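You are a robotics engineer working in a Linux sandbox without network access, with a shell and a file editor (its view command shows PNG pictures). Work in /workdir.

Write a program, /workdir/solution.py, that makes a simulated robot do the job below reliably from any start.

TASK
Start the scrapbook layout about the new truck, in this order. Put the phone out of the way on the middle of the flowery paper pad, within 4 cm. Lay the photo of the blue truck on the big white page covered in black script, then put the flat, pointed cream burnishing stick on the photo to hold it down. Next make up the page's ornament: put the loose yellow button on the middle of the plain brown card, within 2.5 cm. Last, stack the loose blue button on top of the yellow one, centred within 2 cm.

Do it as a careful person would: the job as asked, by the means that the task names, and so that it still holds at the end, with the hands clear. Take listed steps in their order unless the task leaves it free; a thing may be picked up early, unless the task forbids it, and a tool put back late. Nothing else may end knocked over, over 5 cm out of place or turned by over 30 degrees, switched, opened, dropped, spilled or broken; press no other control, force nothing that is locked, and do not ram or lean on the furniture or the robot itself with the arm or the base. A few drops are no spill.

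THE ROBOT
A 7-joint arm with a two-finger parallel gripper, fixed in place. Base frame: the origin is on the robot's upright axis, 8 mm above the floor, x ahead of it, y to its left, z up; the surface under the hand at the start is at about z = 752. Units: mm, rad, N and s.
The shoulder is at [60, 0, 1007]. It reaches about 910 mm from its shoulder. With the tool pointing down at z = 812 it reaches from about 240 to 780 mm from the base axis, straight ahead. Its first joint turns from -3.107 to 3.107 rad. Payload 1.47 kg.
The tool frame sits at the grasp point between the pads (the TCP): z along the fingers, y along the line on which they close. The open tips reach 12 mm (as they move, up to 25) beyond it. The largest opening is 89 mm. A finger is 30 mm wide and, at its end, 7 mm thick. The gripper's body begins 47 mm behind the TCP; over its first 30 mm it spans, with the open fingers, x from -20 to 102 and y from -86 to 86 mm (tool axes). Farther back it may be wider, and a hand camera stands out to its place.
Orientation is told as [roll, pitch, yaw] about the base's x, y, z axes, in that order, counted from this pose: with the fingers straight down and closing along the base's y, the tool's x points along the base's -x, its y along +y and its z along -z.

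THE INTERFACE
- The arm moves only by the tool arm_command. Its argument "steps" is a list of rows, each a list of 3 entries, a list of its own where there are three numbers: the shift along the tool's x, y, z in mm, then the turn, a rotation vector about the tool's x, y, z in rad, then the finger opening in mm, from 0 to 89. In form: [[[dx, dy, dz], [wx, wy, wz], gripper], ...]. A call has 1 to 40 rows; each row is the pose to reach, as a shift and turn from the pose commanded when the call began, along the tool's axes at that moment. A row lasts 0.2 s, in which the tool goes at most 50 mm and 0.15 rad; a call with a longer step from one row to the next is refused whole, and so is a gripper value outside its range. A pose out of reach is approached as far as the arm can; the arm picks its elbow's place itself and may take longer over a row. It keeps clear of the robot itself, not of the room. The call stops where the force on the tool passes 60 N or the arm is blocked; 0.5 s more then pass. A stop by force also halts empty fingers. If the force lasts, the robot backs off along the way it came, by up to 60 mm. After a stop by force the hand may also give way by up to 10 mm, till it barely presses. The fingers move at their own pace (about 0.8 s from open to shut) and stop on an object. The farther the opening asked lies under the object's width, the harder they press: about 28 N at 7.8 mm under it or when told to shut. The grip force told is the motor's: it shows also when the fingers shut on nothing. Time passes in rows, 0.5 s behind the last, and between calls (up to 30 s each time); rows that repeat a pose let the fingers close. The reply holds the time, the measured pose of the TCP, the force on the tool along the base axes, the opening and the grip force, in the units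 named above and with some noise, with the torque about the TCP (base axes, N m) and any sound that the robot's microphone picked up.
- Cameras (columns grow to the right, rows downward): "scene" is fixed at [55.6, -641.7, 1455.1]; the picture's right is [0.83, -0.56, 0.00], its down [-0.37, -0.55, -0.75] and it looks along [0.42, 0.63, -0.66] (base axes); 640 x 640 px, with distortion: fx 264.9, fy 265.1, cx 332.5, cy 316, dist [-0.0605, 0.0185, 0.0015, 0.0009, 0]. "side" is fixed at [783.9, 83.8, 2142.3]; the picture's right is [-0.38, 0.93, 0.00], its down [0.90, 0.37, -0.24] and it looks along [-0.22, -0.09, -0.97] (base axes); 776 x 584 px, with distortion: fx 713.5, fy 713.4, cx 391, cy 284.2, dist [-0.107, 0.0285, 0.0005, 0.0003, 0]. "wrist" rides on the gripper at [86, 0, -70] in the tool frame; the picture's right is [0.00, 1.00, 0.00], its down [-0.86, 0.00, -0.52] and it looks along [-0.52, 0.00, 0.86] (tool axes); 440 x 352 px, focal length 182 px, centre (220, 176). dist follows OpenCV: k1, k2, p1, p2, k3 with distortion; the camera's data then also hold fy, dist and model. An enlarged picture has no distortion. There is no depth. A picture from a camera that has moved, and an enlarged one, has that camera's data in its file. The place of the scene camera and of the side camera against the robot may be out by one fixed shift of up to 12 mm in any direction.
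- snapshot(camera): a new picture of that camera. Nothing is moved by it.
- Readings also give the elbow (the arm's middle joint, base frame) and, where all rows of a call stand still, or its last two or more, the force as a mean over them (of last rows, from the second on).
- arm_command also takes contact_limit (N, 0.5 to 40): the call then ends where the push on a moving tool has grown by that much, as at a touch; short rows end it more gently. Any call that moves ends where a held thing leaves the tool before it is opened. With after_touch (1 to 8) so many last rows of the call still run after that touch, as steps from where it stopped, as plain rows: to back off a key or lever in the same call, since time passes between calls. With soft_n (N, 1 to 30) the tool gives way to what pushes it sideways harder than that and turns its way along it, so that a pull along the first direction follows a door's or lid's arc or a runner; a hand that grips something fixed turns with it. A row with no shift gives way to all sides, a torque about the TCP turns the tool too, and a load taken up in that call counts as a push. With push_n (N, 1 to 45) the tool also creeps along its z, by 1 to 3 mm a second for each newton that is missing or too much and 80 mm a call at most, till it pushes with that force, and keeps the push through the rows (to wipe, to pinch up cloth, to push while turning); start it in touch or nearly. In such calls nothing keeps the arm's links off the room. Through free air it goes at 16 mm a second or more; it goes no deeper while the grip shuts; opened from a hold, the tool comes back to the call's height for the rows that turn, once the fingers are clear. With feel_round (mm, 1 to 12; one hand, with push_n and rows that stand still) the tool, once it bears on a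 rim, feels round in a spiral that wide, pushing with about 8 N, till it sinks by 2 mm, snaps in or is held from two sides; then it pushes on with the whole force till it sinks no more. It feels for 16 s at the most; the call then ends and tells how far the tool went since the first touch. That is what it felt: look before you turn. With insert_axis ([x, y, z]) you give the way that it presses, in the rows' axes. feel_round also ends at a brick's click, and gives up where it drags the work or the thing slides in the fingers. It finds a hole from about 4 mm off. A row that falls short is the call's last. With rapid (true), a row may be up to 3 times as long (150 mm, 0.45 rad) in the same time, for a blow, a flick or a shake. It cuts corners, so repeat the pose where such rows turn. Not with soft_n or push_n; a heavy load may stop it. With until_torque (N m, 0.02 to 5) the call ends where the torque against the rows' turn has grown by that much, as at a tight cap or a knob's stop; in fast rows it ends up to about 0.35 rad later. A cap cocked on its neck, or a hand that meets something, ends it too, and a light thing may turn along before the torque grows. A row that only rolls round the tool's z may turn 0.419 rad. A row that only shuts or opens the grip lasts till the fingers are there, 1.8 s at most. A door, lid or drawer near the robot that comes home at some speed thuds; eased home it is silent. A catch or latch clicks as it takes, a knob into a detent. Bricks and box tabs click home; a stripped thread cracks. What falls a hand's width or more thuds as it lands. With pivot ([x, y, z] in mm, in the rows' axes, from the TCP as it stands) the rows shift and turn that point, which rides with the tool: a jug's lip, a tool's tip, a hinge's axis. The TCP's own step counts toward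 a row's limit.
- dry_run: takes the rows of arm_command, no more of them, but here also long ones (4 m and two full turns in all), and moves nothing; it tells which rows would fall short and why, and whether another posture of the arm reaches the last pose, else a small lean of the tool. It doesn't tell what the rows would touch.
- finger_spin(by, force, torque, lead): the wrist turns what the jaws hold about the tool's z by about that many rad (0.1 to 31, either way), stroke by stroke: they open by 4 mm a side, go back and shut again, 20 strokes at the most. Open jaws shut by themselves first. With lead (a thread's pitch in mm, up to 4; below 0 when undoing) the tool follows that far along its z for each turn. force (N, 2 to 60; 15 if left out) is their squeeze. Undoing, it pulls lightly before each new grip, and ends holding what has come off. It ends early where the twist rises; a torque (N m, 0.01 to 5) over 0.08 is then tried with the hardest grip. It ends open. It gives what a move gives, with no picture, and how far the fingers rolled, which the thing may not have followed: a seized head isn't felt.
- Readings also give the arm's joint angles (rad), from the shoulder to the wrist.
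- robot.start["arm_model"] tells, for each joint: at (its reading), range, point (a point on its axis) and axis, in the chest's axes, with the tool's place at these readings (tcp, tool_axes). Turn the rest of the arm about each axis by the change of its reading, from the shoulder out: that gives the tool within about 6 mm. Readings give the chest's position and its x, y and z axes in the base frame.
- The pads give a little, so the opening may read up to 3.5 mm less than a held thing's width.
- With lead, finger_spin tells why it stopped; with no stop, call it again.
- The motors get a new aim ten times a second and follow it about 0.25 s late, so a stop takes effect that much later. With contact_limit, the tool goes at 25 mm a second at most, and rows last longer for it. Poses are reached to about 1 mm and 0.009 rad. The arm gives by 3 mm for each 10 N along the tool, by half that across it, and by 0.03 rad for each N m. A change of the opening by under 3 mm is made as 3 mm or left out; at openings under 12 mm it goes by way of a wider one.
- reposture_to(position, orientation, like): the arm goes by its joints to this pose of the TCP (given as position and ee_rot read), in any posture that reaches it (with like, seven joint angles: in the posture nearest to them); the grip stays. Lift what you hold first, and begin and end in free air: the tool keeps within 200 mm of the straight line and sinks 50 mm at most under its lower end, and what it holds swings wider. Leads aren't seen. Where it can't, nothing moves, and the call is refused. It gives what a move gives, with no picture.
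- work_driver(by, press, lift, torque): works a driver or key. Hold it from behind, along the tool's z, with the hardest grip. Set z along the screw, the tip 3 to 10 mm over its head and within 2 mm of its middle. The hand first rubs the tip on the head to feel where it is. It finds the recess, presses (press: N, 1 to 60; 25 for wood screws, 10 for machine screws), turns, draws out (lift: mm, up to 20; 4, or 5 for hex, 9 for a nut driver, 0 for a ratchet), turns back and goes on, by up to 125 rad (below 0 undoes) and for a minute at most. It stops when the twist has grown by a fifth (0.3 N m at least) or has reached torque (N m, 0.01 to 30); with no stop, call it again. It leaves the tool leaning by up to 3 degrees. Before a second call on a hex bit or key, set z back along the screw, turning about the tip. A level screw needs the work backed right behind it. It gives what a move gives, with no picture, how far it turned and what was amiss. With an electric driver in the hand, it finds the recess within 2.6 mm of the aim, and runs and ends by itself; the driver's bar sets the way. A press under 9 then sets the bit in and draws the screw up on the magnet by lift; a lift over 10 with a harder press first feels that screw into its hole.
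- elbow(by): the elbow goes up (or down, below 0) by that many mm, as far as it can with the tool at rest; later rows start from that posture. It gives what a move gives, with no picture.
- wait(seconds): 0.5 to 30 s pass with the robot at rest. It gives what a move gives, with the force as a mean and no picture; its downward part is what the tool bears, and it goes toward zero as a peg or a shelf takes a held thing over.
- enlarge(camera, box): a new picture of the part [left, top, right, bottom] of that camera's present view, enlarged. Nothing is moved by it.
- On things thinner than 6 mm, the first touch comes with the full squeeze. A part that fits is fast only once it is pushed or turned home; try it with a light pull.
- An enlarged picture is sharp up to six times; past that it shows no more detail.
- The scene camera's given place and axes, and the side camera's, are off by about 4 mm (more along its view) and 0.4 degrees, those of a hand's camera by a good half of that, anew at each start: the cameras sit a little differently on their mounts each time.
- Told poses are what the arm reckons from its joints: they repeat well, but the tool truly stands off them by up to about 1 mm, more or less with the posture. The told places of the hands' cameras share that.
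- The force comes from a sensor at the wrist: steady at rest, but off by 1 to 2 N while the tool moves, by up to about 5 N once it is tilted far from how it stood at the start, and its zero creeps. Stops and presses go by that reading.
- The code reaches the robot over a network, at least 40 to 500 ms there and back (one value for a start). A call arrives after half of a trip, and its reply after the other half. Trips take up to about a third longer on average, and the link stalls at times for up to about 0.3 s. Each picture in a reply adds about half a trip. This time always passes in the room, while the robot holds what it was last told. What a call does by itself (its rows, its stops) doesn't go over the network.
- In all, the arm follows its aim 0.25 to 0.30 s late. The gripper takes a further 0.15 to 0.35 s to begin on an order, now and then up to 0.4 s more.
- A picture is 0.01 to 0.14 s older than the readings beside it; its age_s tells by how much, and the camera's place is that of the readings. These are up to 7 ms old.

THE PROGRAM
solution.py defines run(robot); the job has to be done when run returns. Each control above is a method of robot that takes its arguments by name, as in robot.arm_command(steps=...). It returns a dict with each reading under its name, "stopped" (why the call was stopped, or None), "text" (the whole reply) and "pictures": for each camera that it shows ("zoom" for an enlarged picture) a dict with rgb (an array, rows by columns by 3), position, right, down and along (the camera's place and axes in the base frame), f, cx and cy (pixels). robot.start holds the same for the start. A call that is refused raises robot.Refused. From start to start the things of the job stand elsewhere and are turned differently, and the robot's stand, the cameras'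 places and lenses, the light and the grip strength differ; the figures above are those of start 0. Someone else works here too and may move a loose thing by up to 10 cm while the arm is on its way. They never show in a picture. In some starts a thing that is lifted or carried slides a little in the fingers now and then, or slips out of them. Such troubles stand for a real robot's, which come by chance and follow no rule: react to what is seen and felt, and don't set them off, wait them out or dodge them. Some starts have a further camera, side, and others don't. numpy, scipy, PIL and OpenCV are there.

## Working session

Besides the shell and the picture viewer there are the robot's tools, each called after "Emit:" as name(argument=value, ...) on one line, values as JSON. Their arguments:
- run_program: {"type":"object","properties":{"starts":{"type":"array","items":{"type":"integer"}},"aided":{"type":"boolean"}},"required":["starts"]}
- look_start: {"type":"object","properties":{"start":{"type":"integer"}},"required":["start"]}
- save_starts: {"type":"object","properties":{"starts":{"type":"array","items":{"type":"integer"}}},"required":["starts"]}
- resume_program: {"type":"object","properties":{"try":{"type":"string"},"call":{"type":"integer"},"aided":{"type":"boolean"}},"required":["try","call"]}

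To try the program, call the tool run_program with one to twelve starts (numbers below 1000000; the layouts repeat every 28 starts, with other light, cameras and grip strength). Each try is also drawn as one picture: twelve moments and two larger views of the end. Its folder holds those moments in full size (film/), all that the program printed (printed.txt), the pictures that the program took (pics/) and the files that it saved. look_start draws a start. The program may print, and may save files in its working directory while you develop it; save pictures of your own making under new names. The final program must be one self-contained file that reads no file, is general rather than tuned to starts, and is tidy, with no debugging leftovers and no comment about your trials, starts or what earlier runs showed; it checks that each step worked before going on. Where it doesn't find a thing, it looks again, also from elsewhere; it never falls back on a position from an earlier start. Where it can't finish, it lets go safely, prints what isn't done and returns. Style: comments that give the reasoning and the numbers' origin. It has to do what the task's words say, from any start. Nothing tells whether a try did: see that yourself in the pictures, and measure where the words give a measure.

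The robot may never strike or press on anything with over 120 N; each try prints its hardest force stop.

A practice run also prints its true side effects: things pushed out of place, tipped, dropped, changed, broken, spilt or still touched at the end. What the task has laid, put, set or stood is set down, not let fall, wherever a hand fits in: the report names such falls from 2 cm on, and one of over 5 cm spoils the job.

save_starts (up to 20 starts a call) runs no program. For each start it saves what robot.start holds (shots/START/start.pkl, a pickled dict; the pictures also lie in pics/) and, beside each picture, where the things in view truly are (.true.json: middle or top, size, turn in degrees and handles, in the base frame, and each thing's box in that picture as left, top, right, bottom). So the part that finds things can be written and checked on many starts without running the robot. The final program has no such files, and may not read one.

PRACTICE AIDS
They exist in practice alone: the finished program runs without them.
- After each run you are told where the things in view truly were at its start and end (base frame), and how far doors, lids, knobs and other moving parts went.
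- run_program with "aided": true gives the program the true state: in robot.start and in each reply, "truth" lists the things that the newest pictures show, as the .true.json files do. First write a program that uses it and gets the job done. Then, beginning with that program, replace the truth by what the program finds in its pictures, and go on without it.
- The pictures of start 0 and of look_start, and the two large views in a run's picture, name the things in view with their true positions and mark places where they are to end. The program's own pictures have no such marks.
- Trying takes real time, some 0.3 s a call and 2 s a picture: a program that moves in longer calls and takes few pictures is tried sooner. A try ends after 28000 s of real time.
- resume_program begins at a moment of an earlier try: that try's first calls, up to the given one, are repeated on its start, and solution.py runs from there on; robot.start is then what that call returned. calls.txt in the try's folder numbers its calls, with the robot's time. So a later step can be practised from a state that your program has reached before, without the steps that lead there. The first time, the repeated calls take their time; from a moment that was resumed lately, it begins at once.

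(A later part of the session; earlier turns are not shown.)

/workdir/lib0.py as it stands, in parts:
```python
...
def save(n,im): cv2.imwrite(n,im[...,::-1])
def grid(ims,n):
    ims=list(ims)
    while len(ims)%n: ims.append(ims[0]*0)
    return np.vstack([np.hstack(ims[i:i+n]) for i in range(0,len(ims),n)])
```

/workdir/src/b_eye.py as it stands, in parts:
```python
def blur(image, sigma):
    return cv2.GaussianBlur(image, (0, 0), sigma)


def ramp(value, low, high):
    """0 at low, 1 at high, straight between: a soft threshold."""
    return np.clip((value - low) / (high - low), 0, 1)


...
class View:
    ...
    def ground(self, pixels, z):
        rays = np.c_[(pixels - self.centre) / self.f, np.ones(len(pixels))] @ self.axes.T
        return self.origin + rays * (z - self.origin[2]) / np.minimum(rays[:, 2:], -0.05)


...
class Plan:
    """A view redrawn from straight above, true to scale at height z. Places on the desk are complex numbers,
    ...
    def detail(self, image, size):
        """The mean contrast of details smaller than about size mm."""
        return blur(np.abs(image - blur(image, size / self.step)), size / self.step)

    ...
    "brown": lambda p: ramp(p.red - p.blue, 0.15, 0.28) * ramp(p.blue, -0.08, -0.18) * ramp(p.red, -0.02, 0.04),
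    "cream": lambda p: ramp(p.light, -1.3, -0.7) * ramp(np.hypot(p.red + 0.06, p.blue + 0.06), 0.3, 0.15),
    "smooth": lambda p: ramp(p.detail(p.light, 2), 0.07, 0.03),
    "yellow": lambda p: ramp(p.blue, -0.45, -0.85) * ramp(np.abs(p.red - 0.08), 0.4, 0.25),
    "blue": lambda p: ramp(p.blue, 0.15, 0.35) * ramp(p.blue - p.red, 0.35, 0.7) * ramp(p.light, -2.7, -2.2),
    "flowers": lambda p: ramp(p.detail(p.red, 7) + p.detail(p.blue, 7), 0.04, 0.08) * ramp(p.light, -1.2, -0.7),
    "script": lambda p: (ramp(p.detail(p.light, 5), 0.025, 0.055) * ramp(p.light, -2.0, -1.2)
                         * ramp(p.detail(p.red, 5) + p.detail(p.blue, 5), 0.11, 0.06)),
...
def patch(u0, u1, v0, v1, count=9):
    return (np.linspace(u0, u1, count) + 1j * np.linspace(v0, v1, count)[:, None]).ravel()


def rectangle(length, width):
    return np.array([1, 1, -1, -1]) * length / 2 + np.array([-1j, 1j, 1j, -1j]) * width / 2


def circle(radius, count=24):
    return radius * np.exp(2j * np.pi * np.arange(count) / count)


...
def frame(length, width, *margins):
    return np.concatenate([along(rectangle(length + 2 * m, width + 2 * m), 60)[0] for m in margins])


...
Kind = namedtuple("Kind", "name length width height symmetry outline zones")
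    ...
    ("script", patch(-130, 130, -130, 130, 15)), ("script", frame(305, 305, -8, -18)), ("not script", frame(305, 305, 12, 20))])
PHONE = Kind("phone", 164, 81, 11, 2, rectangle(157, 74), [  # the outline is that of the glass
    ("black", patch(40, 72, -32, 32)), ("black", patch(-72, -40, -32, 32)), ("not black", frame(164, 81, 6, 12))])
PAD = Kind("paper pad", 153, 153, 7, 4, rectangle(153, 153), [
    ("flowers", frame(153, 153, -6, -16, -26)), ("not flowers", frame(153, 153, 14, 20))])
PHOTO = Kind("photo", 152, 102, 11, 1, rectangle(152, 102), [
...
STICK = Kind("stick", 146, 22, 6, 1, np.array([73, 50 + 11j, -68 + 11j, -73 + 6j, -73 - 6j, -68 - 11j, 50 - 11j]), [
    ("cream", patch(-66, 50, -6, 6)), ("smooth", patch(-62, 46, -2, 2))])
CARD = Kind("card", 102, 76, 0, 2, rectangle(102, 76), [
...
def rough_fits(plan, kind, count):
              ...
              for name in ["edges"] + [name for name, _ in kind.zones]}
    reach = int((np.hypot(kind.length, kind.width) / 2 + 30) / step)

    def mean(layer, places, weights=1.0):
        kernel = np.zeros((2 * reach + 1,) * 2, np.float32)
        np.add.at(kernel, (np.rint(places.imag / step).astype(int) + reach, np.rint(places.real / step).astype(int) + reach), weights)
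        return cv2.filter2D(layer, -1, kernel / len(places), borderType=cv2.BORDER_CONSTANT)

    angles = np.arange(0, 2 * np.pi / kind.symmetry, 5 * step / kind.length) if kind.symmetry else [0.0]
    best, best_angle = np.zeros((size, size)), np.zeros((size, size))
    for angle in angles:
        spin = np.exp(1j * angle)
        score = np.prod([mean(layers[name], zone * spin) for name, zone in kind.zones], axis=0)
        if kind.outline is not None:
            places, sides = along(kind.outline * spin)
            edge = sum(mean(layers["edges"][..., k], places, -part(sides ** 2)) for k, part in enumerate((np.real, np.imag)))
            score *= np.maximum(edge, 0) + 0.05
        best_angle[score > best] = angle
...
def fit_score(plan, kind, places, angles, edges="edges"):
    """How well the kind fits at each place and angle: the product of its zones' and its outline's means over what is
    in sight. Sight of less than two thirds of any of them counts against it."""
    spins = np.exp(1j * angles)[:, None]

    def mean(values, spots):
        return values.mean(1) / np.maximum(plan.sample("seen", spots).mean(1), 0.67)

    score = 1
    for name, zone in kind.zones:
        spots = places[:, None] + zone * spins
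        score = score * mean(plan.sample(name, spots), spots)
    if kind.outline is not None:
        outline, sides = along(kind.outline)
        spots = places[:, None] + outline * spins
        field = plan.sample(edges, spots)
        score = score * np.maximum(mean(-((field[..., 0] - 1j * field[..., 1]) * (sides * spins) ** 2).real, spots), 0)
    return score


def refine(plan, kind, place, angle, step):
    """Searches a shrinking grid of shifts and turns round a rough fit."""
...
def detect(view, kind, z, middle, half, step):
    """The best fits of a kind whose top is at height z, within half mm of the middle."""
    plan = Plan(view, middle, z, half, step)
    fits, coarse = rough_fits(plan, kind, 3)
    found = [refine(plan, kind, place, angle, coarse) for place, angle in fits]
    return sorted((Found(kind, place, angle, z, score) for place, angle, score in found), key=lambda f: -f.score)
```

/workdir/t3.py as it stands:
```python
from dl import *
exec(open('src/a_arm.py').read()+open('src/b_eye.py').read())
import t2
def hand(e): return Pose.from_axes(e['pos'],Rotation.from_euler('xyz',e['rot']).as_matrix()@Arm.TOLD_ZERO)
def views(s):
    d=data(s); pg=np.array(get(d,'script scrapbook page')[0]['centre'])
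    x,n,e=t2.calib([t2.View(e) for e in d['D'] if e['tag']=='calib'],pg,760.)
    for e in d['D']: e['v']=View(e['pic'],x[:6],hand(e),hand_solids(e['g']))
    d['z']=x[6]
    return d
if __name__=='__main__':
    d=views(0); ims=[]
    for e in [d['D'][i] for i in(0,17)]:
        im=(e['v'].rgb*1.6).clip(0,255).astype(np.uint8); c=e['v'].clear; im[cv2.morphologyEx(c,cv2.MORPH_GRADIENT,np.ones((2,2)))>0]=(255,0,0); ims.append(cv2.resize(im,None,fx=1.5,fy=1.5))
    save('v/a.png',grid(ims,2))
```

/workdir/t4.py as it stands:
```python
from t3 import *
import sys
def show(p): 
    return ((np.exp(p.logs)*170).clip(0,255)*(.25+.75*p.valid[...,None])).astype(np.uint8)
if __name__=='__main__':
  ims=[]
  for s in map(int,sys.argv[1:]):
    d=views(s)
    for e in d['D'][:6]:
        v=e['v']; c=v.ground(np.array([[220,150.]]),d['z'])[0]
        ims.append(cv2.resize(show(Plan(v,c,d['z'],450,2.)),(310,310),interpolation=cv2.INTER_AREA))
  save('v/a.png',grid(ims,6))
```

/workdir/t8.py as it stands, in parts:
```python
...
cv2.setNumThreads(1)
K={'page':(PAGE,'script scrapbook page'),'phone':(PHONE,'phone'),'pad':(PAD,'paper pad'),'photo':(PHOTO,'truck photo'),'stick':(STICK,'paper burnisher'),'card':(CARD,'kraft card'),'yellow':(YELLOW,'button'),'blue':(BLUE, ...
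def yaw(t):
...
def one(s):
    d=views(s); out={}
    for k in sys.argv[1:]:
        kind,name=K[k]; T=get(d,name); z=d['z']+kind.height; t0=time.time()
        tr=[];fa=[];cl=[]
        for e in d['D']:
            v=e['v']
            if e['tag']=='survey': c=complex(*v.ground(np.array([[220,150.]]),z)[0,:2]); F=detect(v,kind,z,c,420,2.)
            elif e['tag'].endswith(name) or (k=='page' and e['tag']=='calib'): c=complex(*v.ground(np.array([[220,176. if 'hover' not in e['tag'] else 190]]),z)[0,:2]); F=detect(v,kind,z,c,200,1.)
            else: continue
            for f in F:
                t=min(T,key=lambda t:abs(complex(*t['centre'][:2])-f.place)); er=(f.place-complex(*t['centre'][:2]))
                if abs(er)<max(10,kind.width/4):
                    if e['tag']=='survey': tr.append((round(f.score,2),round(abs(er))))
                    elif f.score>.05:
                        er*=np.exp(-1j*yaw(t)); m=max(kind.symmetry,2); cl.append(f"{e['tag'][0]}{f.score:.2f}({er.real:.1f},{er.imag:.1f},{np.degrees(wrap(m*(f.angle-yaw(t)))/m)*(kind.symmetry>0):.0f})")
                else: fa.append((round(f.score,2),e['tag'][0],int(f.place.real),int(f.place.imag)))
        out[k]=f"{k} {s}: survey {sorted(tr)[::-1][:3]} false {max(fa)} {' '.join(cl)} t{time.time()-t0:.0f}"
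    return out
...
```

```bash
cd /workdir && python - <<'EOF'
s=open('src/b_eye.py').read()
def rep(a,b):
    global s
    assert a in s,a
    s=s.replace(a,b)
rep('''    "cream": lambda p: ramp(p.light, -1.3, -0.7) * ramp(np.hypot(p.red + 0.06, p.blue + 0.06), 0.3, 0.15),
''','''    "cream": lambda p: (ramp(p.light, -1.3, -0.7) * ramp(np.hypot(p.red + 0.06, p.blue + 0.06), 0.3, 0.15)
                        * ramp(p.detail(p.light, 1.5), 0.07, 0.03)),
''')
rep('''    "flowers": lambda p: ramp(p.detail(p.red, 7) + p.detail(p.blue, 7), 0.04, 0.08) * ramp(p.light, -1.2, -0.7),
''','''    "flowers": lambda p: (ramp(p.detail(p.red, 5) + p.detail(p.blue, 5), 0.025, 0.06) * ramp(p.light, -1.2, -0.7)
                          * ramp(np.abs(blur(p.red, 10 / p.step) + 0.04), 0.2, 0.12)),
''')
rep('''PHONE = Kind("phone", 164, 81, 11, 2, rectangle(157, 74), [  # the outline is that of the glass
    ("black", patch(40, 72, -32, 32)), ("black", patch(-72, -40, -32, 32)), ("not black", frame(164, 81, 6, 12))])''',
'''PHONE = Kind("phone", 164, 81, 11, 2, rectangle(155, 71.5), [  # the outline is that of the glass
    ("black", patch(45, 64, -30, 30)), ("black", patch(-64, -45, -30, 30)), ("not black", patch(-28, 28, -30, 30)),
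    ("not black", frame(164, 81, 6, 12))])''')
rep('''    ("flowers", frame(153, 153, -6, -16, -26)), ("not flowers", frame(153, 153, 14, 20))])''','''    ("flowers", frame(153, 153, -10, -20, -30)), ("not flowers", frame(153, 153, 18, 24))])''')
rep('''    ("cream", patch(-66, 50, -6, 6)), ("smooth", patch(-62, 46, -2, 2))])''','''    ("cream", patch(-64, 48, -4, 4))])''')
rep('''        score = score * np.maximum(mean(-((field[..., 0] - 1j * field[..., 1]) * (sides * spins) ** 2).real, spots), 0)
''','''        support = -((field[..., 0] - 1j * field[..., 1]) * (sides * spins) ** 2).real
        score = score * np.maximum(mean(support, spots), 0)
        if kind.length > 3 * kind.width:  # any two parallel edges would fit a long thing, but for its ends
            for end in (outline.real > 0.4 * kind.length, outline.real < -0.46 * kind.length):
                score = score * (0.5 + 0.5 * ramp(mean(support[:, end], spots[:, end]), 0, 0.6))
''')
rep('''    angles = np.arange(0, 2 * np.pi / kind.symmetry, 5 * step / kind.length) if kind.symmetry else [0.0]
''','''    angles = np.arange(0, 2 * np.pi / kind.symmetry, 7 * step / kind.length) if kind.symmetry else [0.0]
''')
rep('''    found = [refine(plan, kind, place, angle, coarse) for place, angle in fits]
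''','''    flips = (0, np.pi) if kind.symmetry == 1 else (0,)
    found = [max((refine(plan, kind, place, angle + flip, coarse) for flip in flips), key=lambda fit: fit[2]) for place, angle in fits]
''')
open('src/b_eye.py','w').write(s)
s=open('t8.py').read()
s=s.replace("else: fa.append","elif 200<abs(f.place-60)<900 and abs(er)>kind.length*.6: fa.append")
s=s.replace("survey {sorted(tr)[::-1][:3]}","{sorted(tr)[::-1][:2]}").replace("max(fa)","max(fa+[(0,)])")
open('t8.py','w').write(s)
EOF
time python t8.py phone pad stick
```

```text
phone 0: [(0.75, 1), (0.74, 2)] false (0.08, 's', 374, -534) c0.80(-0.2,-0.0,0) h0.72(-2.8,-0.8,-0) t2
phone 1: [(0.77, 2), (0.72, 2)] false (0.11, 's', 580, -489) c0.82(-1.2,-0.1,1) h0.77(-1.2,0.7,0) t2
phone 3: [(0.77, 2), (0.77, 1)] false (0.13, 's', 500, 59) c0.78(1.2,1.1,-0) h0.72(0.4,1.1,-0) t2
phone 4: [(0.75, 1), (0.74, 1)] false (0.08, 's', 397, -21) c0.79(0.8,-0.4,-0) h0.77(1.4,-0.2,0) t2
phone 7: [(0.76, 1), (0.73, 3)] false (0.13, 's', 838, -130) c0.80(-0.6,-0.7,-0) h0.79(0.2,-0.1,-0) t2
phone 8: [(0.77, 1), (0.75, 3)] false (0.12, 's', 533, -561) c0.78(-0.4,0.9,-0) h0.78(0.4,1.1,-1) t2
phone 14: [(0.73, 3), (0.7, 2)] false (0.13, 's', 573, -532) c0.82(2.1,0.6,0) h0.79(2.6,0.9,1) t2
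phone 16: [(0.74, 3), (0.72, 2)] false (0.13, 's', 898, 0) c0.81(1.6,-0.2,-1) h0.76(1.6,0.9,-1) t2
phone 19: [(0.75, 2), (0.69, 4)] false (0.12, 'c', 230, -169) c0.82(-1.9,0.5,0) h0.79(-0.3,-0.0,0) t2
phone 21: [(0.76, 1)] false (0.15, 's', 431, -21) c0.78(-0.3,-0.6,0) h0.77(0.2,-0.9,-0) t2
phone 23: [(0.74, 1), (0.71, 1)] false (0.09, 's', 536, -604) c0.79(-0.2,0.7,0) h0.78(0.0,0.4,0) t2
phone 25: [(0.72, 2)] false (0.07, 's', 449, -580) c0.80(0.1,-0.0,-0) h0.71(-1.3,1.5,-0) t2
phone 26: [(0.73, 2)] false (0.08, 's', 497, -607) c0.81(0.9,-1.4,1) h0.81(0.9,-0.2,1) t2
pad 0: [(0.52, 1), (0.47, 3)] false (0.16, 's', 519, 296) c0.59(0.5,-0.7,-0) t0
pad 1: [(0.55, 3), (0.55, 1)] false (0.16, 's', 482, 158) c0.63(0.8,-0.9,-0) t0
pad 3: [(0.43, 4), (0.42, 7)] false (0.13, 's', 673, 247) c0.46(-1.5,-0.9,-0) t0
pad 4: [(0.45, 7), (0.4, 6)] false (0.14, 'c', 566, 122) c0.60(-0.4,-0.2,0) t0
pad 7: [(0.45, 3)] false (0.13, 's', 315, 501) c0.61(0.8,-1.9,0) t0
pad 8: [(0.48, 2), (0.4, 4)] false (0.17, 's', 414, 72) c0.56(0.7,-0.8,-0) t0
pad 14: [(0.43, 4), (0.41, 3)] false (0.16, 's', 559, 300) c0.50(-1.1,-1.1,-0) t0
pad 16: [(0.46, 5)] false (0.12, 's', 267, 544) c0.53(-0.4,-1.0,0) t0
pad 19: [(0.4, 9), (0.38, 1)] false (0.11, 's', 690, 468) c0.56(-0.7,1.6,-0) t0
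pad 21: [(0.56, 2), (0.42, 1)] false (0.16, 's', 783, -7) c0.56(-0.3,-0.7,1) t0
pad 23: [(0.41, 5), (0.38, 4)] false (0.22, 's', 469, 274) c0.62(0.6,0.3,0) t0
pad 25: [(0.47, 5), (0.42, 4)] false (0.14, 's', 605, 184) c0.54(0.0,-0.3,-0) t0
pad 26: [(0.45, 5), (0.45, 2)] false (0.17, 'c', 757, 184) c0.60(0.1,-0.7,1) t0
stick 0: [(0.91, 1), (0.89, 1)] false (0.73, 's', 438, 522) c0.95(-0.2,0.9,0) h0.84(0.0,1.1,0) t11
stick 1: [(0.45, 6)] false (0.75, 's', 434, 554) h0.31(-3.5,-1.2,-1) t10
stick 3: [(0.87, 1), (0.86, 3)] false (0.7, 's', 745, 492) c0.92(0.0,1.0,-0) h0.85(-0.1,0.8,-1) t11
stick 4: [] false (0.66, 's', 386, 425) c0.44(-3.7,-0.5,1) h0.38(-0.1,0.7,0) t11
stick 7: [(0.86, 2), (0.81, 2)] false (0.68, 's', 85, 615) c0.91(-0.9,0.8,-0) h0.72(-2.1,2.0,0) t11
stick 8: [] false (0.71, 's', 558, 484) c0.38(6.9,1.0,-0) h0.30(8.0,1.7,-1) t11
stick 14: [] false (0.7, 's', 669, 525) h0.29(3.4,0.6,-2) t11
stick 16: [(0.87, 4), (0.86, 3)] false (0.8, 's', 43, 618) c0.92(1.6,0.8,1) h0.87(1.7,0.7,1) t11
stick 19: [(0.72, 7), (0.67, 3)] false (0.65, 's', 360, 583) c0.86(1.3,-1.7,-0) h0.82(1.8,-0.5,-0) t11
stick 21: [(0.9, 1), (0.82, 1)] false (0.57, 's', 449, 429) c0.89(-0.6,-0.6,-0) h0.71(0.5,-0.5,-1) t11
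stick 23: [(0.72, 3), (0.71, 3)] false (0.64, 's', 591, 510) c0.82(-1.7,-0.7,-0) h0.69(-1.4,-0.2,-0) t11
stick 25: [(0.65, 2), (0.55, 2)] false (0.75, 's', 527, 429) c0.74(1.5,0.1,-0) h0.62(4.1,0.5,-1) t11
stick 26: [(0.7, 6)] false (0.6, 's', 539, 392) c0.57(-0.1,-1.2,2) h0.45(-2.8,-2.3,2) t11
real	1m32.572s
user	2m48.473s
sys	0m2.498s
```

```bash
cd /workdir && cat > t11.py <<'EOF'
from t4 import *
ims=[]
for s in (0,1,7,16,25,8,14):
    d=views(s); z=d['z']+6; t=complex(*get(d,'paper burnisher')[0]['centre'][:2]); F=[]
    for e in d['D'][:6]:
        v=e['v'];c=complex(*v.ground(np.array([[220,150.]]),z)[0,:2])
        F+=[(f,v) for f in detect(v,STICK,z,c,420,2.) if 200<abs(f.place-60)<900 and abs(f.place-t)>80]
    for f,v in sorted(F,key=lambda x:-x[0].score)[:2]:
        p=Plan(v,f.place,z,130,1.); im=show(p); o=f.place+STICK.outline*np.exp(1j*f.angle)-p.corner
        for q in o: cv2.circle(im,(int(q.real),int(q.imag)),2,(255,0,0),-1)
        cv2.putText(im,f'{s} {f.score:.2f}',(3,15),0,.5,(255,0,0),1); ims.append(im)
save('v/a.png',grid(ims,7))
EOF
python t11.py
```

```text
Traceback (most recent call last):
  File "/workdir/t11.py", line 9, in <module>
    p=Plan(v,f.place,z,130,1.); im=show(p); o=f.place+STICK.outline*np.exp(1j*f.angle)-p.corner
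                                   ~~~~^^^
  File "/workdir/t4.py", line 4, in show
    return ((np.exp(p.logs)*170).clip(0,255)*(.25+.75*p.valid[...,None])).astype(np.uint8)
                    ^^^^^^
AttributeError: 'Plan' object has no attribute 'logs'
```

View /workdir/v/a.png

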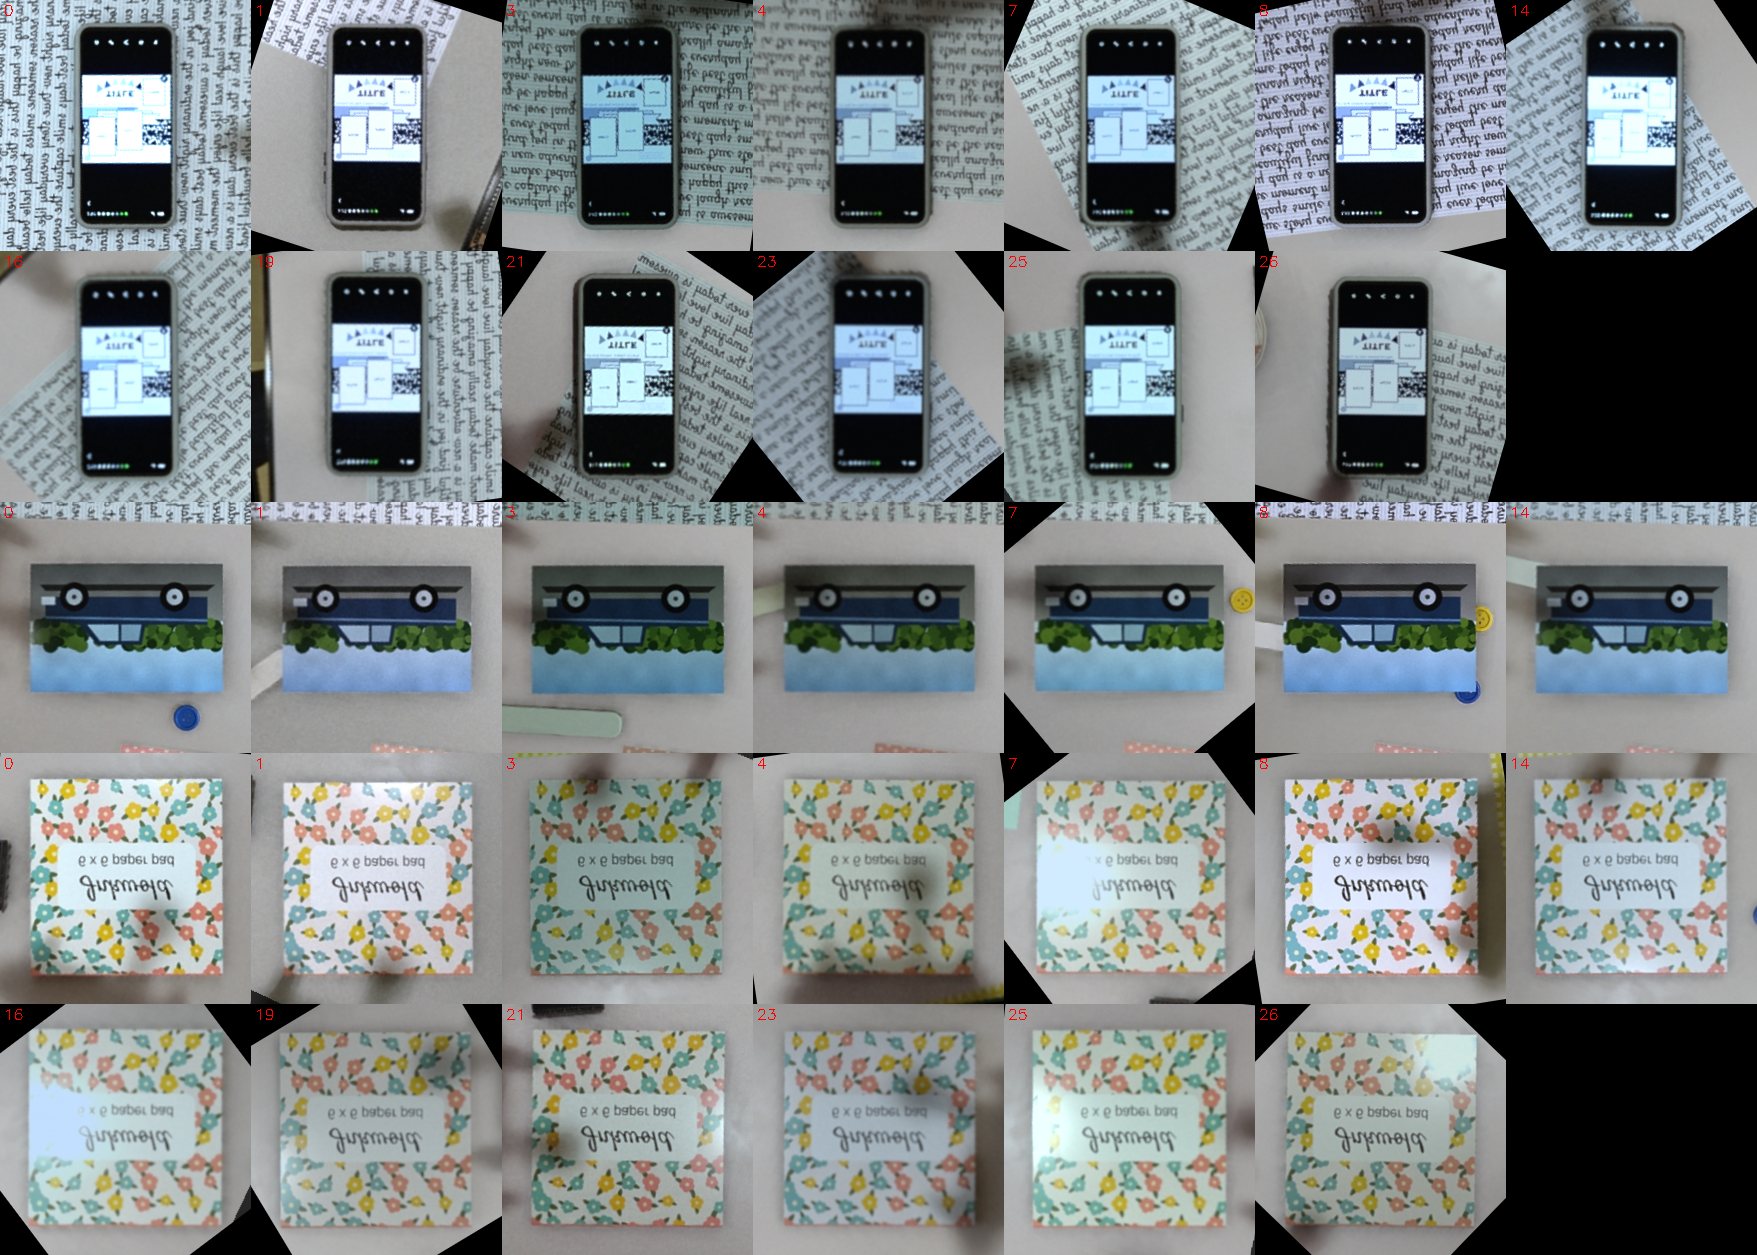

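```bash
cd /workdir && python - <<'EOF'
s=open('t4.py').read()
s=s.replace("    return ((np.exp(p.logs)*170)","    g=p.light-(p.red+p.blue)/3\n    return ((np.exp(np.dstack([g+p.red,g,g+p.blue]))*170)")
open('t4.py','w').write(s)
EOF
rm v/a.png; python t11.py
```

```text
(no output)
```

View /workdir/v/a.png

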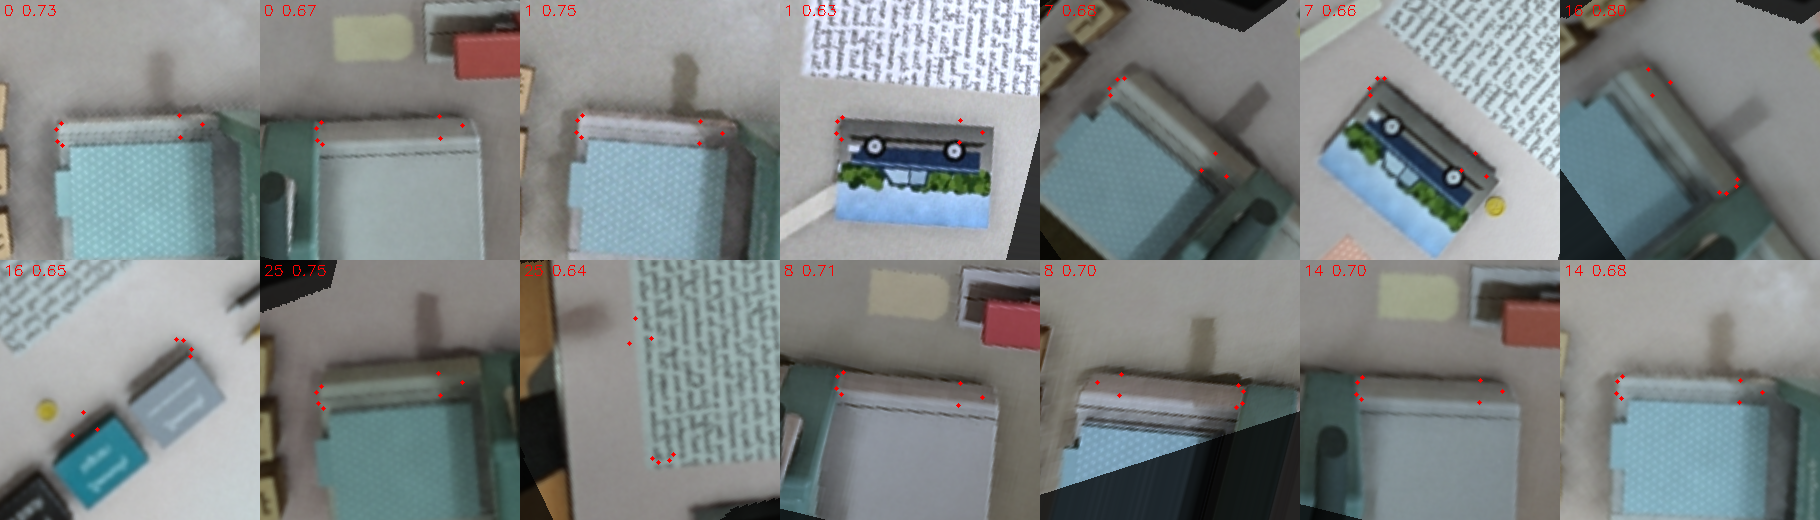

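```bash
cd /workdir && python - <<'EOF'
s=open('src/b_eye.py').read()
def rep(a,b):
    global s
    assert a in s,a
    s=s.replace(a,b)
rep('''            for end in (outline.real > 0.4 * kind.length, outline.real < -0.46 * kind.length):
                score = score * (0.5 + 0.5 * ramp(mean(support[:, end], spots[:, end]), 0, 0.6))
''','''            point = outline.real > 0.37 * kind.length
            for end in (point & (outline.imag > 0), point & (outline.imag < 0), outline.real < -0.47 * kind.length):
                score = score * (0.6 + 0.4 * ramp(mean(support[:, end], spots[:, end]), 0.2, 0.7))
''')
rep('''    ("cream", patch(-64, 48, -4, 4))])''','''    ("cream", patch(-64, 48, -4, 4)), ("backdrop", np.r_[patch(-60, 70, 17, 21), patch(-60, 70, -21, -17)])])''')
rep('''    "smooth": lambda''','''    "backdrop": lambda p: 0.6 + 0.4 * ramp(np.hypot(p.red, p.blue), 0.08, 0.04),  # mostly, not always, the bare desk
    "smooth": lambda''')
open('src/b_eye.py','w').write(s)
EOF
time python t8.py stick
```

```text
stick 0: [(0.88, 2), (0.85, 1)] false (0.39, 's', 439, 521) c0.95(-0.0,1.0,0) h0.78(0.2,1.1,0) t16
stick 1: [(0.2, 7)] false (0.37, 's', 481, 95)  t16
stick 3: [(0.86, 1), (0.82, 3)] false (0.34, 's', 769, -295) c0.92(0.3,1.0,-0) h0.76(0.1,0.7,-1) t17
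stick 4: [(0.3, 9)] false (0.28, 's', 603, 398) c0.32(-1.0,0.3,-0) h0.24(3.4,0.8,-1) t16
stick 7: [(0.81, 2), (0.76, 2)] false (0.41, 's', 414, 276) c0.90(-0.6,0.9,-0) h0.69(-2.0,2.0,-0) t16
stick 8: [(0.29, 3), (0.22, 1)] false (0.39, 's', 365, 464) h0.30(-0.5,0.9,-0) t16
stick 14: [(0.33, 10), (0.28, 1)] false (0.39, 's', 503, 58) c0.33(-2.8,0.0,-1) h0.30(1.3,0.0,-1) t16
stick 16: [(0.83, 3), (0.78, 3)] false (0.48, 's', 43, 618) c0.92(1.8,0.8,0) h0.84(2.1,0.7,1) t16
stick 19: [(0.47, 3), (0.43, 3)] false (0.39, 's', 760, -172) c0.71(2.4,-1.7,-1) h0.69(1.1,-0.3,-0) t16
stick 21: [(0.79, 1), (0.72, 1)] false (0.28, 's', 711, -397) c0.86(-0.8,-0.2,-1) h0.62(0.5,-0.1,-1) t16
stick 23: [(0.42, 0), (0.4, 4)] false (0.38, 's', 581, -218) c0.63(-1.5,-0.7,-0) h0.60(1.7,-0.3,-1) t16
stick 25: [(0.5, 4), (0.5, 2)] false (0.39, 's', 391, -160) c0.62(1.4,0.0,-0) h0.52(3.6,0.1,-1) t16
stick 26: [(0.44, 6)] false (0.3, 's', 810, -398) c0.41(0.2,-1.2,1) h0.31(-2.8,-2.0,1) t16
real	1m55.745s
user	3m31.903s
sys	0m1.818s
```

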